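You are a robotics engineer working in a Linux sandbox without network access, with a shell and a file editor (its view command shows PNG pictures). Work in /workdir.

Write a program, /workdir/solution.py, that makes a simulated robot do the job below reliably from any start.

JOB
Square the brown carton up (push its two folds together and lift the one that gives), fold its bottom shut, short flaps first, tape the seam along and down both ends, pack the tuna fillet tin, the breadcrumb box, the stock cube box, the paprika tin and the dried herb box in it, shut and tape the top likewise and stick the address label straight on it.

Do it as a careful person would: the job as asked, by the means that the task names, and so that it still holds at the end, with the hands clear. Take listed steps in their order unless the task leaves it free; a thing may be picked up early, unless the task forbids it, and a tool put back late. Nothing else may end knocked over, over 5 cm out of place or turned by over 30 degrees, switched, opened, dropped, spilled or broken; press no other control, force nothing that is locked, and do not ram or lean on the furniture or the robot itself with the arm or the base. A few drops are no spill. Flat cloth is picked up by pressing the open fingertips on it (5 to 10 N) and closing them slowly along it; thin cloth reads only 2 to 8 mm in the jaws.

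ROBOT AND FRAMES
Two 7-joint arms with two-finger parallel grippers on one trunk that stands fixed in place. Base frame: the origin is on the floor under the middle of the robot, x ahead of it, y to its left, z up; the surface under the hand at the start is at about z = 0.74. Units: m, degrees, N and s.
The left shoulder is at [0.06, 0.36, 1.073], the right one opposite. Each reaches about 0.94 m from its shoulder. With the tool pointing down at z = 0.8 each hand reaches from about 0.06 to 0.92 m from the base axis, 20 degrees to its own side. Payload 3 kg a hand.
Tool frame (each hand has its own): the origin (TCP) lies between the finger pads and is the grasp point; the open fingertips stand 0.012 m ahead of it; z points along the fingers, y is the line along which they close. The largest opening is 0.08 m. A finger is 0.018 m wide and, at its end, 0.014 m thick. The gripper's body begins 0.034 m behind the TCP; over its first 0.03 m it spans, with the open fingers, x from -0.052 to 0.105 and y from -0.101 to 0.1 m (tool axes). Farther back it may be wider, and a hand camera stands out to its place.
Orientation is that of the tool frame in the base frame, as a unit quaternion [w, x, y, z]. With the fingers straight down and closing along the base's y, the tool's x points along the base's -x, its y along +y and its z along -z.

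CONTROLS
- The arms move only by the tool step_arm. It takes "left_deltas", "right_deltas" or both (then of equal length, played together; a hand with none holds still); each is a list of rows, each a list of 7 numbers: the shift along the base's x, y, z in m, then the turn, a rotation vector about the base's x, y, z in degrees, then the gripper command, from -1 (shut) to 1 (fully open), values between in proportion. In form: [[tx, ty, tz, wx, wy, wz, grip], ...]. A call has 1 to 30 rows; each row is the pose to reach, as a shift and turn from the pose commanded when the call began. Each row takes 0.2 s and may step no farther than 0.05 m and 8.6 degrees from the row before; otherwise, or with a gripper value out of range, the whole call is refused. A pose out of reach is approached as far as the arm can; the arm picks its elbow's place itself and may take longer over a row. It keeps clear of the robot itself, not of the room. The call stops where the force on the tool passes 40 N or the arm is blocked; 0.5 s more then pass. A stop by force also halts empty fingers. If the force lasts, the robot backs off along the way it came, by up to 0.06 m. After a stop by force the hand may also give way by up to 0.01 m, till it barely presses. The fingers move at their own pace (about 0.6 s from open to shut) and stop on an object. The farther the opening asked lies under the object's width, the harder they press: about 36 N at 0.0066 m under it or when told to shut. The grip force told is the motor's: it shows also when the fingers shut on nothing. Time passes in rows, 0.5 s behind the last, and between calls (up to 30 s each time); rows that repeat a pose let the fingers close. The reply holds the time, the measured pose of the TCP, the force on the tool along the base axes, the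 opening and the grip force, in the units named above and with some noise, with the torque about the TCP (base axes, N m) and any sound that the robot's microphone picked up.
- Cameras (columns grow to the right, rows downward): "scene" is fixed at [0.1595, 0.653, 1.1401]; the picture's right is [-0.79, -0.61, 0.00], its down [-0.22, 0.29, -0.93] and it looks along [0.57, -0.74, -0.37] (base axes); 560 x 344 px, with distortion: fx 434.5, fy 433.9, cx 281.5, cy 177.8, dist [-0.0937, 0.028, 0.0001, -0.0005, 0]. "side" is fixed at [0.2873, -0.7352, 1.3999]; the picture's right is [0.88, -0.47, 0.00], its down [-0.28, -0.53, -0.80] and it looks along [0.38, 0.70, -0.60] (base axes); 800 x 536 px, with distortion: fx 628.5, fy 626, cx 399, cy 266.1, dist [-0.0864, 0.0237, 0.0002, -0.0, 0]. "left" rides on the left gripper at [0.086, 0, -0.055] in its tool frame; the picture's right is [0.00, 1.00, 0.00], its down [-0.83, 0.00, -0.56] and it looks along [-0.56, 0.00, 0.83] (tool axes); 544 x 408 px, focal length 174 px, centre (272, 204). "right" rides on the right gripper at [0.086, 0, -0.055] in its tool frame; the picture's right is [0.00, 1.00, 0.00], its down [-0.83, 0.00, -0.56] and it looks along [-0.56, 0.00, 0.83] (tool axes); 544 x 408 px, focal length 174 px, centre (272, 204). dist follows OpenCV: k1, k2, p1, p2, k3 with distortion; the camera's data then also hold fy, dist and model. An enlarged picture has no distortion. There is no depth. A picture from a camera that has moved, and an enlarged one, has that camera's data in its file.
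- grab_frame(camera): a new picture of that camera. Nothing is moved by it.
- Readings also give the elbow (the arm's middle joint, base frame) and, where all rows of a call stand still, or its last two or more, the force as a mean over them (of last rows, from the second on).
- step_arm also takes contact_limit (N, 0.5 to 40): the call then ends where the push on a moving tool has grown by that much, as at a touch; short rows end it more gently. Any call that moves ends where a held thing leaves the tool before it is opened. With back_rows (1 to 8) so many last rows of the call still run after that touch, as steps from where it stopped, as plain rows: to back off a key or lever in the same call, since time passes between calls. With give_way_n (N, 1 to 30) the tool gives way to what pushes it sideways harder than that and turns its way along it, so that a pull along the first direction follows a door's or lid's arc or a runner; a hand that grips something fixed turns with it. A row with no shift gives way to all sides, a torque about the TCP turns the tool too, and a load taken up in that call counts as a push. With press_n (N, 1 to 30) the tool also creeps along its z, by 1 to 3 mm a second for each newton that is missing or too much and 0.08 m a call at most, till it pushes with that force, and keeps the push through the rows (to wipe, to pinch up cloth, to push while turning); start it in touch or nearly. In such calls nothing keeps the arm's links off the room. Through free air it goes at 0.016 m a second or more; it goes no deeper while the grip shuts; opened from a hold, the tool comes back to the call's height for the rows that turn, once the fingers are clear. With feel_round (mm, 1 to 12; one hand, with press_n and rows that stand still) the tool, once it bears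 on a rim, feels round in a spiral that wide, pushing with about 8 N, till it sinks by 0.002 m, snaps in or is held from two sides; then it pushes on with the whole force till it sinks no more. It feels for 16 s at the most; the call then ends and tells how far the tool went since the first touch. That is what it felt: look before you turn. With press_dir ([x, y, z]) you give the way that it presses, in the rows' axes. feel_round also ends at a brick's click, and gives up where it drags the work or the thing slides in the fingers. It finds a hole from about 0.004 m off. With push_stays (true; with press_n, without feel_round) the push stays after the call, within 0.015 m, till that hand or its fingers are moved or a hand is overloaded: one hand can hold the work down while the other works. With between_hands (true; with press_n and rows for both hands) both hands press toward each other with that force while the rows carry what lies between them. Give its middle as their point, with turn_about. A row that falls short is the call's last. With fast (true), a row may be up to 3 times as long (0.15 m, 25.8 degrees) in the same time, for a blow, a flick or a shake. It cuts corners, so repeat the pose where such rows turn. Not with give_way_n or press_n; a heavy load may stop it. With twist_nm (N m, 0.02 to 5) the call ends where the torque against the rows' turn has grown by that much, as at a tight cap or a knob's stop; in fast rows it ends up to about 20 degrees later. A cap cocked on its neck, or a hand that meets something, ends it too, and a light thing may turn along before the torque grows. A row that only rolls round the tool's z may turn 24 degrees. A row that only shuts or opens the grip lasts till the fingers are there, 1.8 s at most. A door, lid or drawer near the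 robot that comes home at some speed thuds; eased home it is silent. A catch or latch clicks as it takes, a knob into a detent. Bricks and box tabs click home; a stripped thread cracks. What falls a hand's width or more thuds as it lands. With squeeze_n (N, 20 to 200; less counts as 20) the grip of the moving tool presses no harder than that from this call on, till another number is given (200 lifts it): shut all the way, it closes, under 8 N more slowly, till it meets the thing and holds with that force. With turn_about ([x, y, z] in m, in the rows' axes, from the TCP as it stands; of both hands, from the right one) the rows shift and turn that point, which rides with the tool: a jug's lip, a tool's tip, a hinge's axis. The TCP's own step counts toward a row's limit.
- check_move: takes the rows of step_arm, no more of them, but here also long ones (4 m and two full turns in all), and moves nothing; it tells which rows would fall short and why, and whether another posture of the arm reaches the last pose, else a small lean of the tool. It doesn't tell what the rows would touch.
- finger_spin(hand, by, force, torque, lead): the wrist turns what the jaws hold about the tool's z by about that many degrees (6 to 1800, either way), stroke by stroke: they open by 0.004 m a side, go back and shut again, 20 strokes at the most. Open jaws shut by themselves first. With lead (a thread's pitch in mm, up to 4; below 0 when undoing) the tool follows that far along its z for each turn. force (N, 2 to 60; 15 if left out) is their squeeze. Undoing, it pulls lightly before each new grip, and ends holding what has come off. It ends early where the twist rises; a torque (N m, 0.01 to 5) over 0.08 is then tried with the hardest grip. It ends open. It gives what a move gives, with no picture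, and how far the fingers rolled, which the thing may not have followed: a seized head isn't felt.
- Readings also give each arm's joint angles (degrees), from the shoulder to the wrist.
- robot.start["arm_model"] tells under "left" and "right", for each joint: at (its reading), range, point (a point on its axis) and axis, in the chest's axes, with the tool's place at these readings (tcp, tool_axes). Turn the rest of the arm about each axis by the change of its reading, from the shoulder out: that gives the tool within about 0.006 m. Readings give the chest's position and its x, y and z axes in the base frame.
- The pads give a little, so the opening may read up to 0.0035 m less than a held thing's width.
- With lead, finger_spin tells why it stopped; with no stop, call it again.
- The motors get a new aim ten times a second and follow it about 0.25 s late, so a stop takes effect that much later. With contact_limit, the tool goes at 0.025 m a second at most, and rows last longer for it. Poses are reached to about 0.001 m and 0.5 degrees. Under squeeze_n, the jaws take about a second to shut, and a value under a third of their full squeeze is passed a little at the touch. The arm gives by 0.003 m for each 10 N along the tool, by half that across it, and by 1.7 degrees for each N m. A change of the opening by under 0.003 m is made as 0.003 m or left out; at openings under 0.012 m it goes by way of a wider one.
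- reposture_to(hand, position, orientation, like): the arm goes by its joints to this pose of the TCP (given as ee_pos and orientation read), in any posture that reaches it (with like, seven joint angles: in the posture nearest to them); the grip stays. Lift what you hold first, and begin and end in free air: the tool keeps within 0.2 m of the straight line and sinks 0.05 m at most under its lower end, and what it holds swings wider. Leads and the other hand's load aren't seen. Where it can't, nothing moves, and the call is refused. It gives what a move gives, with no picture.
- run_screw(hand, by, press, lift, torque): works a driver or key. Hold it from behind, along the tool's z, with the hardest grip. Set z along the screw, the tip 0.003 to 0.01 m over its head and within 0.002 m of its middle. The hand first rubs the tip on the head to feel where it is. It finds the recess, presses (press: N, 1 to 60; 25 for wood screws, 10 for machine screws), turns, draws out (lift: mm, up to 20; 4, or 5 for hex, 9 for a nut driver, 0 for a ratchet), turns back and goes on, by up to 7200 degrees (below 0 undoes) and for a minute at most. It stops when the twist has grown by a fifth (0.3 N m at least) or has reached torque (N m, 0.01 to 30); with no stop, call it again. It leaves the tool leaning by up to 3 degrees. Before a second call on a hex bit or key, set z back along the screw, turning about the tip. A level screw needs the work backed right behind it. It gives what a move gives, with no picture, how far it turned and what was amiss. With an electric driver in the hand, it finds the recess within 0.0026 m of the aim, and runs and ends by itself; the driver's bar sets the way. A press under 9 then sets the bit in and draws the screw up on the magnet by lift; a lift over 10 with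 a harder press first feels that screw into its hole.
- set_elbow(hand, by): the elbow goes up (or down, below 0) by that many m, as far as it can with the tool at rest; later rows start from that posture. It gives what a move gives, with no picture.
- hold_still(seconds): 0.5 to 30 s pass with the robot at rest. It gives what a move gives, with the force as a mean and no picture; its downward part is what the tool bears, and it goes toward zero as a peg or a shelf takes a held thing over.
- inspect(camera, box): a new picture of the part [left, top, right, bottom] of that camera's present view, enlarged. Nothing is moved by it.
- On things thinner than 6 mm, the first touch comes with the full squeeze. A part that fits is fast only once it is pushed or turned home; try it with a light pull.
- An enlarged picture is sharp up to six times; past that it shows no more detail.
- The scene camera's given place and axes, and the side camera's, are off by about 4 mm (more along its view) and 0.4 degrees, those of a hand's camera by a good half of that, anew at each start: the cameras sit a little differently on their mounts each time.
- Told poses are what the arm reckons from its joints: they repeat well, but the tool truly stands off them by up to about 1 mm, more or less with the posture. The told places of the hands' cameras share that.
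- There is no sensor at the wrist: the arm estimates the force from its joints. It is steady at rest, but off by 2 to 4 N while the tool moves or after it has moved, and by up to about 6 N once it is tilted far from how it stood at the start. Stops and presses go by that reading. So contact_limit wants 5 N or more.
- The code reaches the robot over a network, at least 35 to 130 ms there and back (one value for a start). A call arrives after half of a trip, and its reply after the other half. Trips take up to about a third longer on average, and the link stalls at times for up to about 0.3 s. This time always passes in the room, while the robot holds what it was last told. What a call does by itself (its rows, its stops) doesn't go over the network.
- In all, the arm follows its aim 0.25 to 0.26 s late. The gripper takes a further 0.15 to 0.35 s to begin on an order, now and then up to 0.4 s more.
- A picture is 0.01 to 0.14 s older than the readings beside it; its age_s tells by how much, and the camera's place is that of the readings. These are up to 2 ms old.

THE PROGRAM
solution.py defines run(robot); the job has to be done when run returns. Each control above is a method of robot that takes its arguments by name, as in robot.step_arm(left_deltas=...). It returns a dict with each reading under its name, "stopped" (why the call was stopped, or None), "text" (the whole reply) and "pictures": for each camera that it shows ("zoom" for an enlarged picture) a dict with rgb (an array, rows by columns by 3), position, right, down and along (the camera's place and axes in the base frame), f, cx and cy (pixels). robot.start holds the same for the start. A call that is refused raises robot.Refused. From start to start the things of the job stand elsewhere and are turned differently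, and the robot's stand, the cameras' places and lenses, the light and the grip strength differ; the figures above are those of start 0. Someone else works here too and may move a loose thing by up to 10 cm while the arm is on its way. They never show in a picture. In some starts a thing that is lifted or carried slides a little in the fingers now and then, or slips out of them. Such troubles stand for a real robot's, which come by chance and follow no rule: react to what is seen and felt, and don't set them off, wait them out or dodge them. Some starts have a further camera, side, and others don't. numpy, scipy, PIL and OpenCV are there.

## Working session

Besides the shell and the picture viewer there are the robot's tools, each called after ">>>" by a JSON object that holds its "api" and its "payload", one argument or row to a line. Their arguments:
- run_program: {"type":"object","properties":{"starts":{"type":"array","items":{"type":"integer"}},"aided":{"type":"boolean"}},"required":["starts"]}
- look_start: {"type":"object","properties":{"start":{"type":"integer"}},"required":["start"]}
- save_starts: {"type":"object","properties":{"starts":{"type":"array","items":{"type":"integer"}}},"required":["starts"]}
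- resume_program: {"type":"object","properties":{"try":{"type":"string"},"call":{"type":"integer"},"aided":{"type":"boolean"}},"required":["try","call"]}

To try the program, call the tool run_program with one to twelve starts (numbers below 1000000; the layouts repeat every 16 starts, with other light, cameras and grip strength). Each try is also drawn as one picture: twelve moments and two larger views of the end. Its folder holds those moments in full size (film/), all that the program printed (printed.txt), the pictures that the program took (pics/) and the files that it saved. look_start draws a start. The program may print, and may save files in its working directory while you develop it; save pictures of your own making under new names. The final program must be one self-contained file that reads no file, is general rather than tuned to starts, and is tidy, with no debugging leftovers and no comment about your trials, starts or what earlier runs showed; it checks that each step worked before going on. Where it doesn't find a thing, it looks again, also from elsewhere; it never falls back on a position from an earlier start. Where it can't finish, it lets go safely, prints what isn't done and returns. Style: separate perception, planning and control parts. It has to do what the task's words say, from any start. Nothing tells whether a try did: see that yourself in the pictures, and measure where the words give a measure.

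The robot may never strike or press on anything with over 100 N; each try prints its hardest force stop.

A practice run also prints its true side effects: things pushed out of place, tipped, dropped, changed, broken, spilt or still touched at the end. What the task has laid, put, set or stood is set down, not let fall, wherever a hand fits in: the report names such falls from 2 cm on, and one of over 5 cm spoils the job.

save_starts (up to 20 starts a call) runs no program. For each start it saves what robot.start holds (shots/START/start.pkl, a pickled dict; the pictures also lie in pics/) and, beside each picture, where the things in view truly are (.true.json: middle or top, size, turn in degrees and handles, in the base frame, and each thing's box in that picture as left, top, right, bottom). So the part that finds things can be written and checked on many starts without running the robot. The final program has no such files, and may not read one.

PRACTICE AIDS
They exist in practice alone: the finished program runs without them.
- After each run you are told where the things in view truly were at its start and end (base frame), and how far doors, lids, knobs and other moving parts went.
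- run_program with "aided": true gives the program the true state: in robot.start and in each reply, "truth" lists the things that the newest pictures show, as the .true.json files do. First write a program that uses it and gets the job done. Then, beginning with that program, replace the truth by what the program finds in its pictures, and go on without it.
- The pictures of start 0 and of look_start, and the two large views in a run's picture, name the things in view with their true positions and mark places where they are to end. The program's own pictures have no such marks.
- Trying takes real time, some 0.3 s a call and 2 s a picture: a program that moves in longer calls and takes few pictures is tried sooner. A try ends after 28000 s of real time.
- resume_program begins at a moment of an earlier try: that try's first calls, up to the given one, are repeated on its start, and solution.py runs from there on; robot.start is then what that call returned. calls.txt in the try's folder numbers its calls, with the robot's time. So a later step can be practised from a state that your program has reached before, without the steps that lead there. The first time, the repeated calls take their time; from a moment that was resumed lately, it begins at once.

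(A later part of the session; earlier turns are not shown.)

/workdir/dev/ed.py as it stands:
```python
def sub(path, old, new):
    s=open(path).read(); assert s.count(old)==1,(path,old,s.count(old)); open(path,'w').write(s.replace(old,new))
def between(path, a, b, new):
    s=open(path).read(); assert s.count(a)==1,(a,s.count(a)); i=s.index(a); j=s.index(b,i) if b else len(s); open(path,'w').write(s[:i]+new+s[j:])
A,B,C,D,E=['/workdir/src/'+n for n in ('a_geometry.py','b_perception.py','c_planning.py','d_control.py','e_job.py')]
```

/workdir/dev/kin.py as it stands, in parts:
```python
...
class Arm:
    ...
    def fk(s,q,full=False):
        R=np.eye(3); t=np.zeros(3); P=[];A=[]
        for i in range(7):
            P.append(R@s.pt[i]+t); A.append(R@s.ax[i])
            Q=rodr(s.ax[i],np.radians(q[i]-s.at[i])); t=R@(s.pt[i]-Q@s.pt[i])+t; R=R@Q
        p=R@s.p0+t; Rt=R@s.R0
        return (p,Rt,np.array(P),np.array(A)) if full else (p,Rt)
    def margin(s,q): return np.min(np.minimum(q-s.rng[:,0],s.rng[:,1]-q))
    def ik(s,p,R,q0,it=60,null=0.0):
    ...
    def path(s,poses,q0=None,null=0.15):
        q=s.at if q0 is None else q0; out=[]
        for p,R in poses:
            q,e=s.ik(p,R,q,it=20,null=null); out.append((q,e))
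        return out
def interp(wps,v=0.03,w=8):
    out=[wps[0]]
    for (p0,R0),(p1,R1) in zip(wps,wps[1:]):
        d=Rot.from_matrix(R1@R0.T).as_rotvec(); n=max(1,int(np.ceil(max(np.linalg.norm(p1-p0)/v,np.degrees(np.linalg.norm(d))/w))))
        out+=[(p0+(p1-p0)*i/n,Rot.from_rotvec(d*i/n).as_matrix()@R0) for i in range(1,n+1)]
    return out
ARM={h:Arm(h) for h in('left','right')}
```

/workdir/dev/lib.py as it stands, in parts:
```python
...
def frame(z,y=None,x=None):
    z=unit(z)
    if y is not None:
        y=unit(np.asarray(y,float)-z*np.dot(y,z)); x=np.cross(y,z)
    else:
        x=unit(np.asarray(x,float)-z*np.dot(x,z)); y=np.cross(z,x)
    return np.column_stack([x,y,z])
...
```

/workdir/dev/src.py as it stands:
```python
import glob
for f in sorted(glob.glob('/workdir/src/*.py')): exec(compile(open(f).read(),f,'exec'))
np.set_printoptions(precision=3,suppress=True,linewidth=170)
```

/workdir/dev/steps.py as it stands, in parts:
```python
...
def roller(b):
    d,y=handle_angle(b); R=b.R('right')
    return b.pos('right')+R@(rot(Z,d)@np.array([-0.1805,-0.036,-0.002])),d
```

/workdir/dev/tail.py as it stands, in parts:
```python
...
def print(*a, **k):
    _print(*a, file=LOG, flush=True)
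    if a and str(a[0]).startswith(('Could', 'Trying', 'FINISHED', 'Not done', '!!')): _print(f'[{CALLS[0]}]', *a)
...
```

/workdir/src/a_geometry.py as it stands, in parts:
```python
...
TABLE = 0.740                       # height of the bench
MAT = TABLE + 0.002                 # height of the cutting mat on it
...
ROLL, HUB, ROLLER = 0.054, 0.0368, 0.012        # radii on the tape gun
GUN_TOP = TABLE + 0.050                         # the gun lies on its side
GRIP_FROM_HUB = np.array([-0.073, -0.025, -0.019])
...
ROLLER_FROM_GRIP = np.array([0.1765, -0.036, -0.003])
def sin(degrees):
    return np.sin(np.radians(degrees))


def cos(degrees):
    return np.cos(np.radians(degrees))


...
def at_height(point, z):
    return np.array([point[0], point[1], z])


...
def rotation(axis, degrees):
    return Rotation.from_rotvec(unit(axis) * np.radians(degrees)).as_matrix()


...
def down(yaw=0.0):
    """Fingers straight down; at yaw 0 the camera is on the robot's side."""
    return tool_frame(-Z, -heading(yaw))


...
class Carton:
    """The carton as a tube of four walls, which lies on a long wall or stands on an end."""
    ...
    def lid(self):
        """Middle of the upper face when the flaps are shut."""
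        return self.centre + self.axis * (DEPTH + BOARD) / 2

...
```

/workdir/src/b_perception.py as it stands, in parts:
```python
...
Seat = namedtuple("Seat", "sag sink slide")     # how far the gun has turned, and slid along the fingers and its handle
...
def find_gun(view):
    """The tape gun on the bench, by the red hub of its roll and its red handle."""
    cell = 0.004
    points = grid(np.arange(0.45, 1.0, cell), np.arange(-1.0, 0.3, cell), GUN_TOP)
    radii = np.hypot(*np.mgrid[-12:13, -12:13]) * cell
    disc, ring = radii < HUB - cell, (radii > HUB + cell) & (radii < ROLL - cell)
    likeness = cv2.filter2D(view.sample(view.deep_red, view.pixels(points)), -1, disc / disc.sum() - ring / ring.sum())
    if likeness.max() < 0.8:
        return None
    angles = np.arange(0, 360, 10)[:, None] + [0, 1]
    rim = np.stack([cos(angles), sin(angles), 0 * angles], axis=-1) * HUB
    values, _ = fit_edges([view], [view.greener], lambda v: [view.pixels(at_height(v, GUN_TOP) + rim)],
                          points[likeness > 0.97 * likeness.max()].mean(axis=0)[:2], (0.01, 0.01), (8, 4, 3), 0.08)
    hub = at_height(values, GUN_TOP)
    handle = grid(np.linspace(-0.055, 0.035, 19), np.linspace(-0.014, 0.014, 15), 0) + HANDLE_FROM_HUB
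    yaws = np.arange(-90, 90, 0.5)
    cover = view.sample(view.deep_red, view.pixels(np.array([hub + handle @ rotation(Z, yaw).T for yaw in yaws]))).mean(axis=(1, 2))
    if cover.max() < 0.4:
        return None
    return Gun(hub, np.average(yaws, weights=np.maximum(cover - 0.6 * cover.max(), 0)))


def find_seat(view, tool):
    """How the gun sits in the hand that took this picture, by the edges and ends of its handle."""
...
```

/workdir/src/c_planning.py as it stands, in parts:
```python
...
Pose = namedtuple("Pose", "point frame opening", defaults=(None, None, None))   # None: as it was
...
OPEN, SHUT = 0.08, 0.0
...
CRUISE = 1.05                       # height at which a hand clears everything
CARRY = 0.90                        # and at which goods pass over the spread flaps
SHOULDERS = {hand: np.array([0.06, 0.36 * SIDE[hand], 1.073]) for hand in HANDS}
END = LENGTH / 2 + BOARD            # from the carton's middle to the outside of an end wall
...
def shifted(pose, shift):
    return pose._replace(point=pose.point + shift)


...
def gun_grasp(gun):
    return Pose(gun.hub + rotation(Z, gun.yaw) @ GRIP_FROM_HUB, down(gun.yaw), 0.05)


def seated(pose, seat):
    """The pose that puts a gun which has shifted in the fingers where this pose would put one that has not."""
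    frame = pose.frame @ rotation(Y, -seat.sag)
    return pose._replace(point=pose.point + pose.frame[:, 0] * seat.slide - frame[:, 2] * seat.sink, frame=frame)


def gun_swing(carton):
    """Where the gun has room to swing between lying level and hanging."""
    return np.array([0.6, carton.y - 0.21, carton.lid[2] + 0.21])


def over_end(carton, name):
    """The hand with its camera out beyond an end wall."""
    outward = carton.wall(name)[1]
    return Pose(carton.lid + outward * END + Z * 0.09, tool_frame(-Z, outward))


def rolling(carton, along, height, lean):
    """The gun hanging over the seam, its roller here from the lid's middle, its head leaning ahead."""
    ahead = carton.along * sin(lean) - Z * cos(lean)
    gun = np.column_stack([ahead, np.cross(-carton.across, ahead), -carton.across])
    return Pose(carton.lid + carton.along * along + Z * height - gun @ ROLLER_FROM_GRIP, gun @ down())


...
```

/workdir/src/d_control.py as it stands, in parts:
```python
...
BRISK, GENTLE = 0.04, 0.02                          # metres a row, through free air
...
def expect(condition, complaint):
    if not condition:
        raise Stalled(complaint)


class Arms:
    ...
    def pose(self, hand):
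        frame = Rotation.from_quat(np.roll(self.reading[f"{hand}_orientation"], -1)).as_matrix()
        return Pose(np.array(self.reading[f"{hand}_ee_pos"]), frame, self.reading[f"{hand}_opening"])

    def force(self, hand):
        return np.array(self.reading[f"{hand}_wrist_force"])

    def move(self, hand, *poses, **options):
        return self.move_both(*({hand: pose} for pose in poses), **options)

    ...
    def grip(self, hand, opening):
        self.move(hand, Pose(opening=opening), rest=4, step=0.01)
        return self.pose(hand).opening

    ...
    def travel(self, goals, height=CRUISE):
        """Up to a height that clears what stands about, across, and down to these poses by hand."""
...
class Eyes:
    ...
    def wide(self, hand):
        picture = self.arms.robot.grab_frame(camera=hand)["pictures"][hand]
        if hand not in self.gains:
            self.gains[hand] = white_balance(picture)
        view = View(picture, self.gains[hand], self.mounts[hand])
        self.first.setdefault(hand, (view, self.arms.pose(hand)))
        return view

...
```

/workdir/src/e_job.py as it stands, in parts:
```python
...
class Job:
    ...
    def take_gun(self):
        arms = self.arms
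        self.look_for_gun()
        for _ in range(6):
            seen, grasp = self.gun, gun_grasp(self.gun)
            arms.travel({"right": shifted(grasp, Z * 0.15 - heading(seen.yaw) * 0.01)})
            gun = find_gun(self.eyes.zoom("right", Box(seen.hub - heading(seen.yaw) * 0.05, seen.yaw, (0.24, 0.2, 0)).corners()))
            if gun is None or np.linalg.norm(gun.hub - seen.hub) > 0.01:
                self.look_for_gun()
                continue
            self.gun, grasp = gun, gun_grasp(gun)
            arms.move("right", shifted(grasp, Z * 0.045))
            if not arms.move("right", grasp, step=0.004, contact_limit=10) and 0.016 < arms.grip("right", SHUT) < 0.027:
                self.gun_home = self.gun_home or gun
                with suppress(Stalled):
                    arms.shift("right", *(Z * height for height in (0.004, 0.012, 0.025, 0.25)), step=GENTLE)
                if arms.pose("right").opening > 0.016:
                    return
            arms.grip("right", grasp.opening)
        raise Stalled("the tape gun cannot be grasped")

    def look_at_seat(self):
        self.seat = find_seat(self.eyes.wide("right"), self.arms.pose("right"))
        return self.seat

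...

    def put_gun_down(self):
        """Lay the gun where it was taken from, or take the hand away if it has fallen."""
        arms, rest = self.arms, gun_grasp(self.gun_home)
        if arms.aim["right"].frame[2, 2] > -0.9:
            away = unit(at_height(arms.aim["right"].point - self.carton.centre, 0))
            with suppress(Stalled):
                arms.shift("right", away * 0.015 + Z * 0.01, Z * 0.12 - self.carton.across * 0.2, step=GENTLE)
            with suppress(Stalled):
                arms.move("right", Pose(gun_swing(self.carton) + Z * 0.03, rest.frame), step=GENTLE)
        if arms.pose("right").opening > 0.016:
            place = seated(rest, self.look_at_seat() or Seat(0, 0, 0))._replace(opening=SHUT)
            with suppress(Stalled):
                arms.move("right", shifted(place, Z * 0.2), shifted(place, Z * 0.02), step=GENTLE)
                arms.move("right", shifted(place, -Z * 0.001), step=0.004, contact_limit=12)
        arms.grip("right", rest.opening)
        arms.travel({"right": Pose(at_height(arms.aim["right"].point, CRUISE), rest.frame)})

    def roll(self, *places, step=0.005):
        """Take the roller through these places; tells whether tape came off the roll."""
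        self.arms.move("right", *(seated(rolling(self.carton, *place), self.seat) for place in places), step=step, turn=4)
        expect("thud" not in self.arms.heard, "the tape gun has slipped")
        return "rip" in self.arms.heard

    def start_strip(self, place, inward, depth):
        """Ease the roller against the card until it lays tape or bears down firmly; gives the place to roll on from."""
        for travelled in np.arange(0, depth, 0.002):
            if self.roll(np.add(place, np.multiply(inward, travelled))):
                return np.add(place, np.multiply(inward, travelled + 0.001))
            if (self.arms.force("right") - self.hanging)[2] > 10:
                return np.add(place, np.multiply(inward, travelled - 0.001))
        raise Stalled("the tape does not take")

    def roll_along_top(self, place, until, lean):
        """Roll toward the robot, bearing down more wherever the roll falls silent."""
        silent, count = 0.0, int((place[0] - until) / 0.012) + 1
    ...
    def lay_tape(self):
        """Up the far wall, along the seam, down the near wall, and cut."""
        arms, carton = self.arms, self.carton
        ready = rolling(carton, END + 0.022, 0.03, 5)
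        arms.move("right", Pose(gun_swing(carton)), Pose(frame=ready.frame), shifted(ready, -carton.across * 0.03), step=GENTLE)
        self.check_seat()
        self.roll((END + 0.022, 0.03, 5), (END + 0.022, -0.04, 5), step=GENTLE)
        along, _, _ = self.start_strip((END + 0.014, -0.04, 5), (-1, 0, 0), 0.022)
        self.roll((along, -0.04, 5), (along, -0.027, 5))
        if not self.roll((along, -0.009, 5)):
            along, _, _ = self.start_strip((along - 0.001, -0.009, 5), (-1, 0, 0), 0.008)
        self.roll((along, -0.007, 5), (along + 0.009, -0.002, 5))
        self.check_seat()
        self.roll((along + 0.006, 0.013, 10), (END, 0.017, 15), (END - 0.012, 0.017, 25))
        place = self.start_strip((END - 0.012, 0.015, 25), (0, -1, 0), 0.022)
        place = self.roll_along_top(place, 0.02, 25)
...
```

View /workdir/v/a.png

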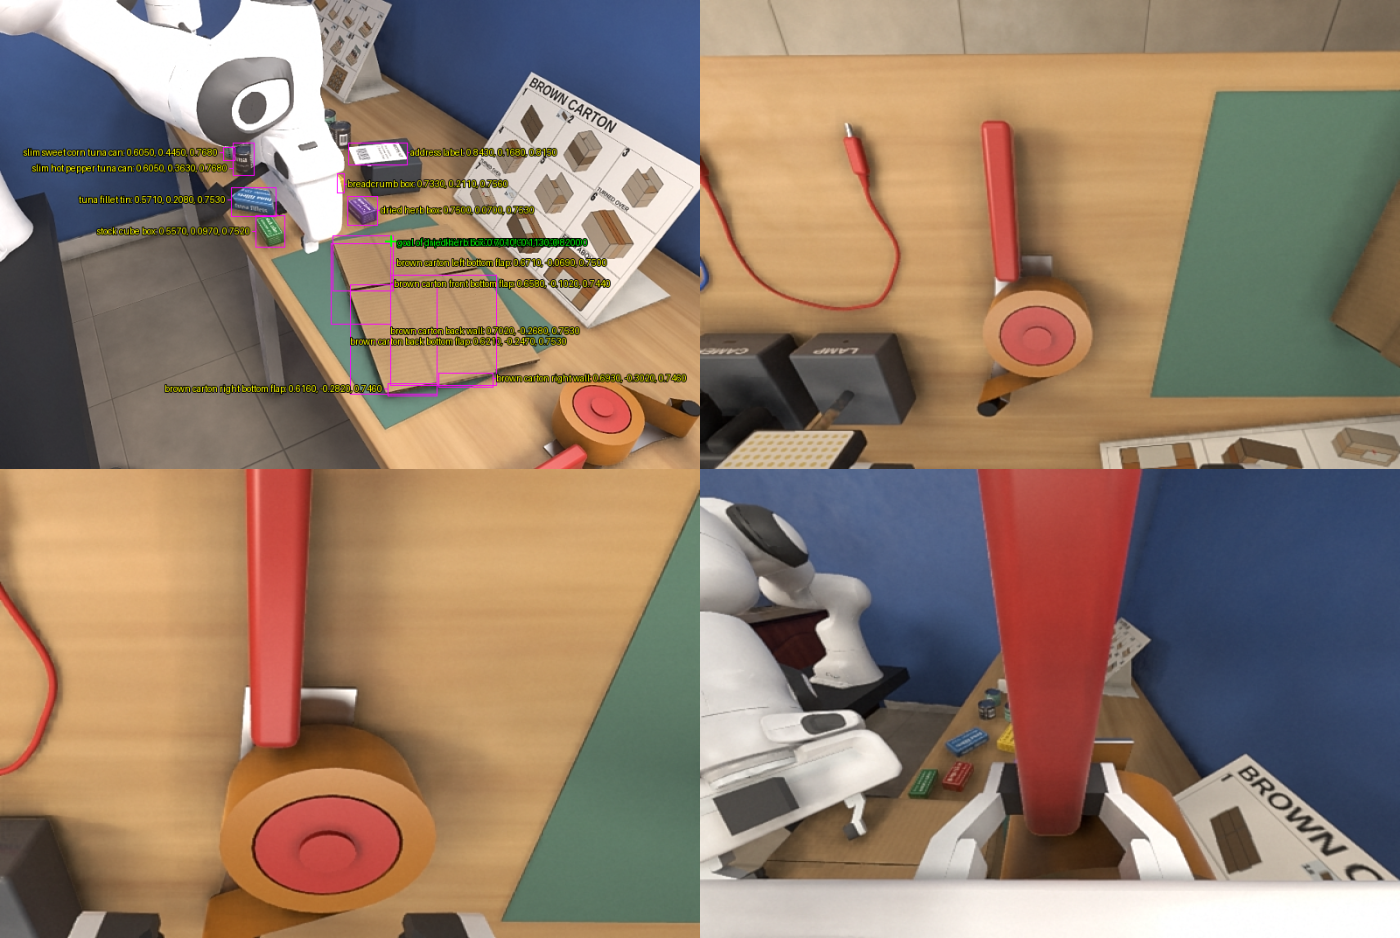

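```bash
cd /workdir && cat > /tmp/e.py <<'EOF'
exec(open('/workdir/dev/ed.py').read())
sub(C,'''SHOULDERS = {''','''SKIM = 0.025                        # the tape gun is carried this low over the bench, so that a slip does no harm
SHOULDERS = {''')
between(C,"def gun_swing(carton):","def over_end(",'''def gun_swing(carton):
    """Poses beside the carton that turn the level gun's head to the right and stand the gun up over its roller."""
    poses = []
    for yaw, pitch in ((0, 0), *((-90, pitch) for pitch in range(0, 91, 15))):
        below = (ROLLER_FROM_GRIP[0] + ROLLER) * sin(pitch) + (GUN_TOP + GRIP_FROM_HUB[2] - TABLE) * cos(pitch)
        point = np.array([0.61, carton.y - np.interp(pitch, (0, 60), (0.25, 0.33)), TABLE + SKIM + below])
        poses.append(Pose(point, rotation(X, pitch) @ down(yaw)))
    return poses


def alongside(carton, along, aside=0.15, gap=0.055):
    """The gun hanging to the right of the seam, its roller this far over the mat."""
    return shifted(rolling(carton, along, MAT + ROLLER + gap - carton.lid[2], 0), -carton.across * aside)


''')
sub(E,'''(0.004, 0.012, 0.025, 0.25)), step=GENTLE)''','''(0.004, 0.012, SKIM)), step=GENTLE, rest=1)''')
between(E,"    def put_gun_down(self):","    def roll(self",'''    def put_gun_down(self):
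        """Lay the gun where it was taken from, or take the hand away if it has fallen."""
        arms, rest = self.arms, gun_grasp(self.gun_home)
        for _ in range(3):
            with suppress(Stalled):
                if arms.aim["right"].frame[2, 2] > -0.1:
                    self.withdraw_gun()
                if self.holds_gun():
                    upright = arms.aim["right"].frame[2, 2] + 0.01
                    swing = [pose for pose in gun_swing(self.carton) if pose.frame[2, 2] < upright]
                    arms.move("right", *(swing[::-1] if len(swing) > 2 else swing[:1]), step=GENTLE)
                    place = seated(rest, self.look_at_seat() or Seat(0, 0, 0))._replace(opening=SHUT)
                    arms.move("right", shifted(place, Z * SKIM), step=GENTLE)
                    arms.move("right", shifted(place, -Z * 0.001), step=0.004, contact_limit=12)
                break
        arms.grip("right", rest.opening)
        arms.travel({"right": Pose(at_height(arms.aim["right"].point, CRUISE), rest.frame)})

    def withdraw_gun(self):
        """Take the hanging gun to the side of the carton; if it has slid, stand it on its roller and take it anew."""
        arms, carton = self.arms, self.carton
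        side, stood = alongside(carton, -0.04), alongside(carton, -0.04, gap=0)
        point = arms.aim["right"].point
        point = point + carton.along * 0.012 * np.sign((point - carton.centre) @ carton.along) + Z * 0.012
        arms.move("right", Pose(point), Pose(point + carton.across * min((side.point - point) @ carton.across, 0)),
                  Pose(at_height(side.point, max(point[2], side.point[2])), side.frame), step=0.03)
        if self.holds_gun() and not self.gun_sits_well():
            arms.move("right", stood, step=0.005, contact_limit=8)
            arms.grip("right", 0.027)
            arms.move("right", stood, step=0.008, rest=1)
            arms.grip("right", SHUT)
        arms.move("right", side, step=GENTLE)

''')
between(E,"    def look_at_seat(self):","    def put_gun_down",'''    def holds_gun(self):
        return self.arms.pose("right").opening > 0.016

    def look_at_seat(self):
        self.seat = find_seat(self.eyes.wide("right"), self.arms.pose("right"))
        return self.seat

    def gun_sits_well(self):
        return self.look_at_seat() is not None and self.seat.slide < 0.025

    def check_seat(self):
        expect(self.gun_sits_well(), "the tape gun has slipped")
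        self.hanging = self.arms.force("right")

''')
sub(E,'''                if arms.pose("right").opening > 0.016:
                    return''','''                if self.holds_gun():
                    return''')
sub(E,'''        ready = rolling(carton, END + 0.022, 0.03, 5)
        arms.move("right", Pose(gun_swing(carton)), Pose(frame=ready.frame), shifted(ready, -carton.across * 0.03), step=GENTLE)
        self.check_seat()
        self.roll((END + 0.022, 0.03, 5), (END + 0.022, -0.04, 5), step=GENTLE)
''','''        arms.move("right", *gun_swing(carton), step=GENTLE)
        arms.move("right", alongside(carton, -0.04), alongside(carton, END + 0.03), alongside(carton, END + 0.03, 0), step=0.03)
        self.check_seat()
        self.roll((END + 0.022, -0.04, 5), step=GENTLE)
''')
sub(B,"yaws = np.arange(-90, 90, 0.5)","yaws = np.arange(-135, 135, 0.5)")
EOF
python /tmp/e.py; cd dev; cat > t_sw.py <<'EOF'
import kin
exec(open('src.py').read())
a=kin.ARM['right']
for y,of in ((-0.195,True),(-0.315,True),(-0.315,False),(-0.33,False)):
    c=Carton(0.637,y,0,on_flaps=of); P=gun_swing(c)+[alongside(c,-0.04),alongside(c,END+0.03),alongside(c,END+0.03,0),rolling(c,END+0.022,-0.04,5)]
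    g=Pose(np.array([0.7,y-0.35,0.796]),down(10)); q,e=a.ik(g.point,g.frame,[-19,56,-17,79,20,48,-43]); print(y,of); prev=g
    for p in P:
        r=a.path(kin.interp([(prev.point,prev.frame),(p.point,p.frame)]),q); q=r[-1][0]; prev=p; J=a.fk(q,True)[2]
        if of and y==-0.195 or y==-0.33: print('  ',p.point,np.round(q).astype(int),round(max(e for _,e in r),4),round(a.margin(q)),J[3].round(2),J[5].round(2))
        elif max(e for _,e in r)>1e-3: print('short',p.point)
EOF
python t_sw.py;  cat /tmp/nudge0.txt | grep -c OK; grep BAD /tmp/nudge0.txt
```

```text
-0.195 True
   [ 0.61  -0.445  0.796] [ 10  30 -18 124  19  28 -22] 0.0 50 [ 0.29 -0.34  1.31] [ 0.53 -0.41  1.  ]
   [ 0.61  -0.445  0.796] [ 28  36 -35 123  38  33  55] 0.0 51 [ 0.29 -0.29  1.29] [ 0.54 -0.4   1.  ]
   [ 0.61  -0.465  0.844] [ 19  29 -33 120  43  47  45] 0.0 54 [ 0.28 -0.33  1.32] [ 0.55 -0.46  1.06]
   [ 0.61  -0.485  0.886] [  9  28 -32 114  48  65  39] 0.0 60 [ 0.27 -0.37  1.32] [ 0.55 -0.53  1.1 ]
   [ 0.61  -0.505  0.92 ] [  0  30 -30 106  53  83  36] 0.0 68 [ 0.28 -0.4   1.31] [ 0.56 -0.6   1.12]
   [ 0.61  -0.525  0.944] [-10  36 -28  97  58 100  34] 0.0 63 [ 0.29 -0.44  1.29] [ 0.56 -0.67  1.11]
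   [ 0.61  -0.525  0.955] [-17  42 -24  92  65 113  35] 0.0 57 [ 0.31 -0.47  1.26] [ 0.56 -0.71  1.08]
   [ 0.61  -0.525  0.954] [-23  48 -19  87  72 124  36] 0.0 51 [ 0.31 -0.5   1.22] [ 0.56 -0.73  1.02]
   [ 0.633 -0.348  0.986] [ -9  34 -13 106  79 109  38] 0.0 65 [ 0.3  -0.42  1.29] [ 0.58 -0.55  1.06]
   [ 0.817 -0.348  0.986] [-13  68  -6  48  88 106  63] 0.0 31 [ 0.37 -0.44  1.12] [ 0.74 -0.55  1.03]
   [ 0.817 -0.198  0.986] [-3 59 -1 63 89 94 58] 0.0 40 [ 0.37 -0.38  1.16] [ 0.74 -0.4   1.03]
   [ 0.793 -0.198  1.049] [-4 48  0 74 88 93 53] 0.0 51 [ 0.35 -0.38  1.23] [ 0.72 -0.4   1.09]
-0.315 True
short [ 0.817 -0.468  0.986]
short [ 0.817 -0.318  0.986]
-0.315 False
short [ 0.817 -0.468  0.986]
short [ 0.817 -0.318  0.986]
-0.33 False
   [ 0.61  -0.58   0.796] [ -3  35 -18 117  20  32 -35] 0.0 57 [ 0.3  -0.4   1.29] [ 0.54 -0.53  1.  ]
   [ 0.61  -0.58   0.796] [ 13  40 -35 115  38  37  44] 0.0 59 [ 0.32 -0.35  1.27] [ 0.55 -0.52  1.  ]
   [ 0.61  -0.6    0.844] [  3  36 -33 108  40  55  37] 0.0 63 [ 0.3  -0.39  1.29] [ 0.56 -0.59  1.06]
   [ 0.61  -0.62   0.886] [ -7  37 -30  98  44  75  34] 0.0 62 [ 0.3  -0.43  1.28] [ 0.56 -0.66  1.1 ]
   [ 0.61 -0.64  0.92] [-17  42 -27  86  48  94  33] 0.0 57 [ 0.3  -0.47  1.26] [ 0.56 -0.73  1.12]
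   [ 0.61  -0.66   0.944] [-28  50 -22  71  55 112  36] 0.0 49 [ 0.3  -0.52  1.22] [ 0.56 -0.8   1.11]
   [ 0.61  -0.66   0.955] [-36  58 -16  60  62 124  42] 0.0 41 [ 0.3  -0.56  1.17] [ 0.55 -0.84  1.07]
   [ 0.61  -0.66   0.954] [-42  67  -9  52  70 133  50] 0.0 32 [ 0.29 -0.59  1.12] [ 0.54 -0.87  1.01]
   [ 0.633 -0.483  0.986] [-27  42  -8  90  70 116  41] 0.0 57 [ 0.3  -0.49  1.25] [ 0.58 -0.69  1.05]
   [ 0.817 -0.483  0.986] [-46  86  61  40  21  99  77] 0.0625 13 [ 0.33 -0.54  1.05] [ 0.69 -0.68  0.99]
   [ 0.817 -0.333  0.986] [-41  80  62  54  27  83  73] 0.1079 19 [ 0.35 -0.51  1.09] [ 0.73 -0.54  1.01]
   [ 0.793 -0.333  0.975] [-45  74  56  66  34  81  63] 0.0 25 [ 0.33 -0.53  1.11] [ 0.71 -0.54  1.01]
237
BAD 7 tuna  [0.539, 0.526] -89 shove 4s
BAD 12 stock [0.919, 0.402] 122 shove 5s
```

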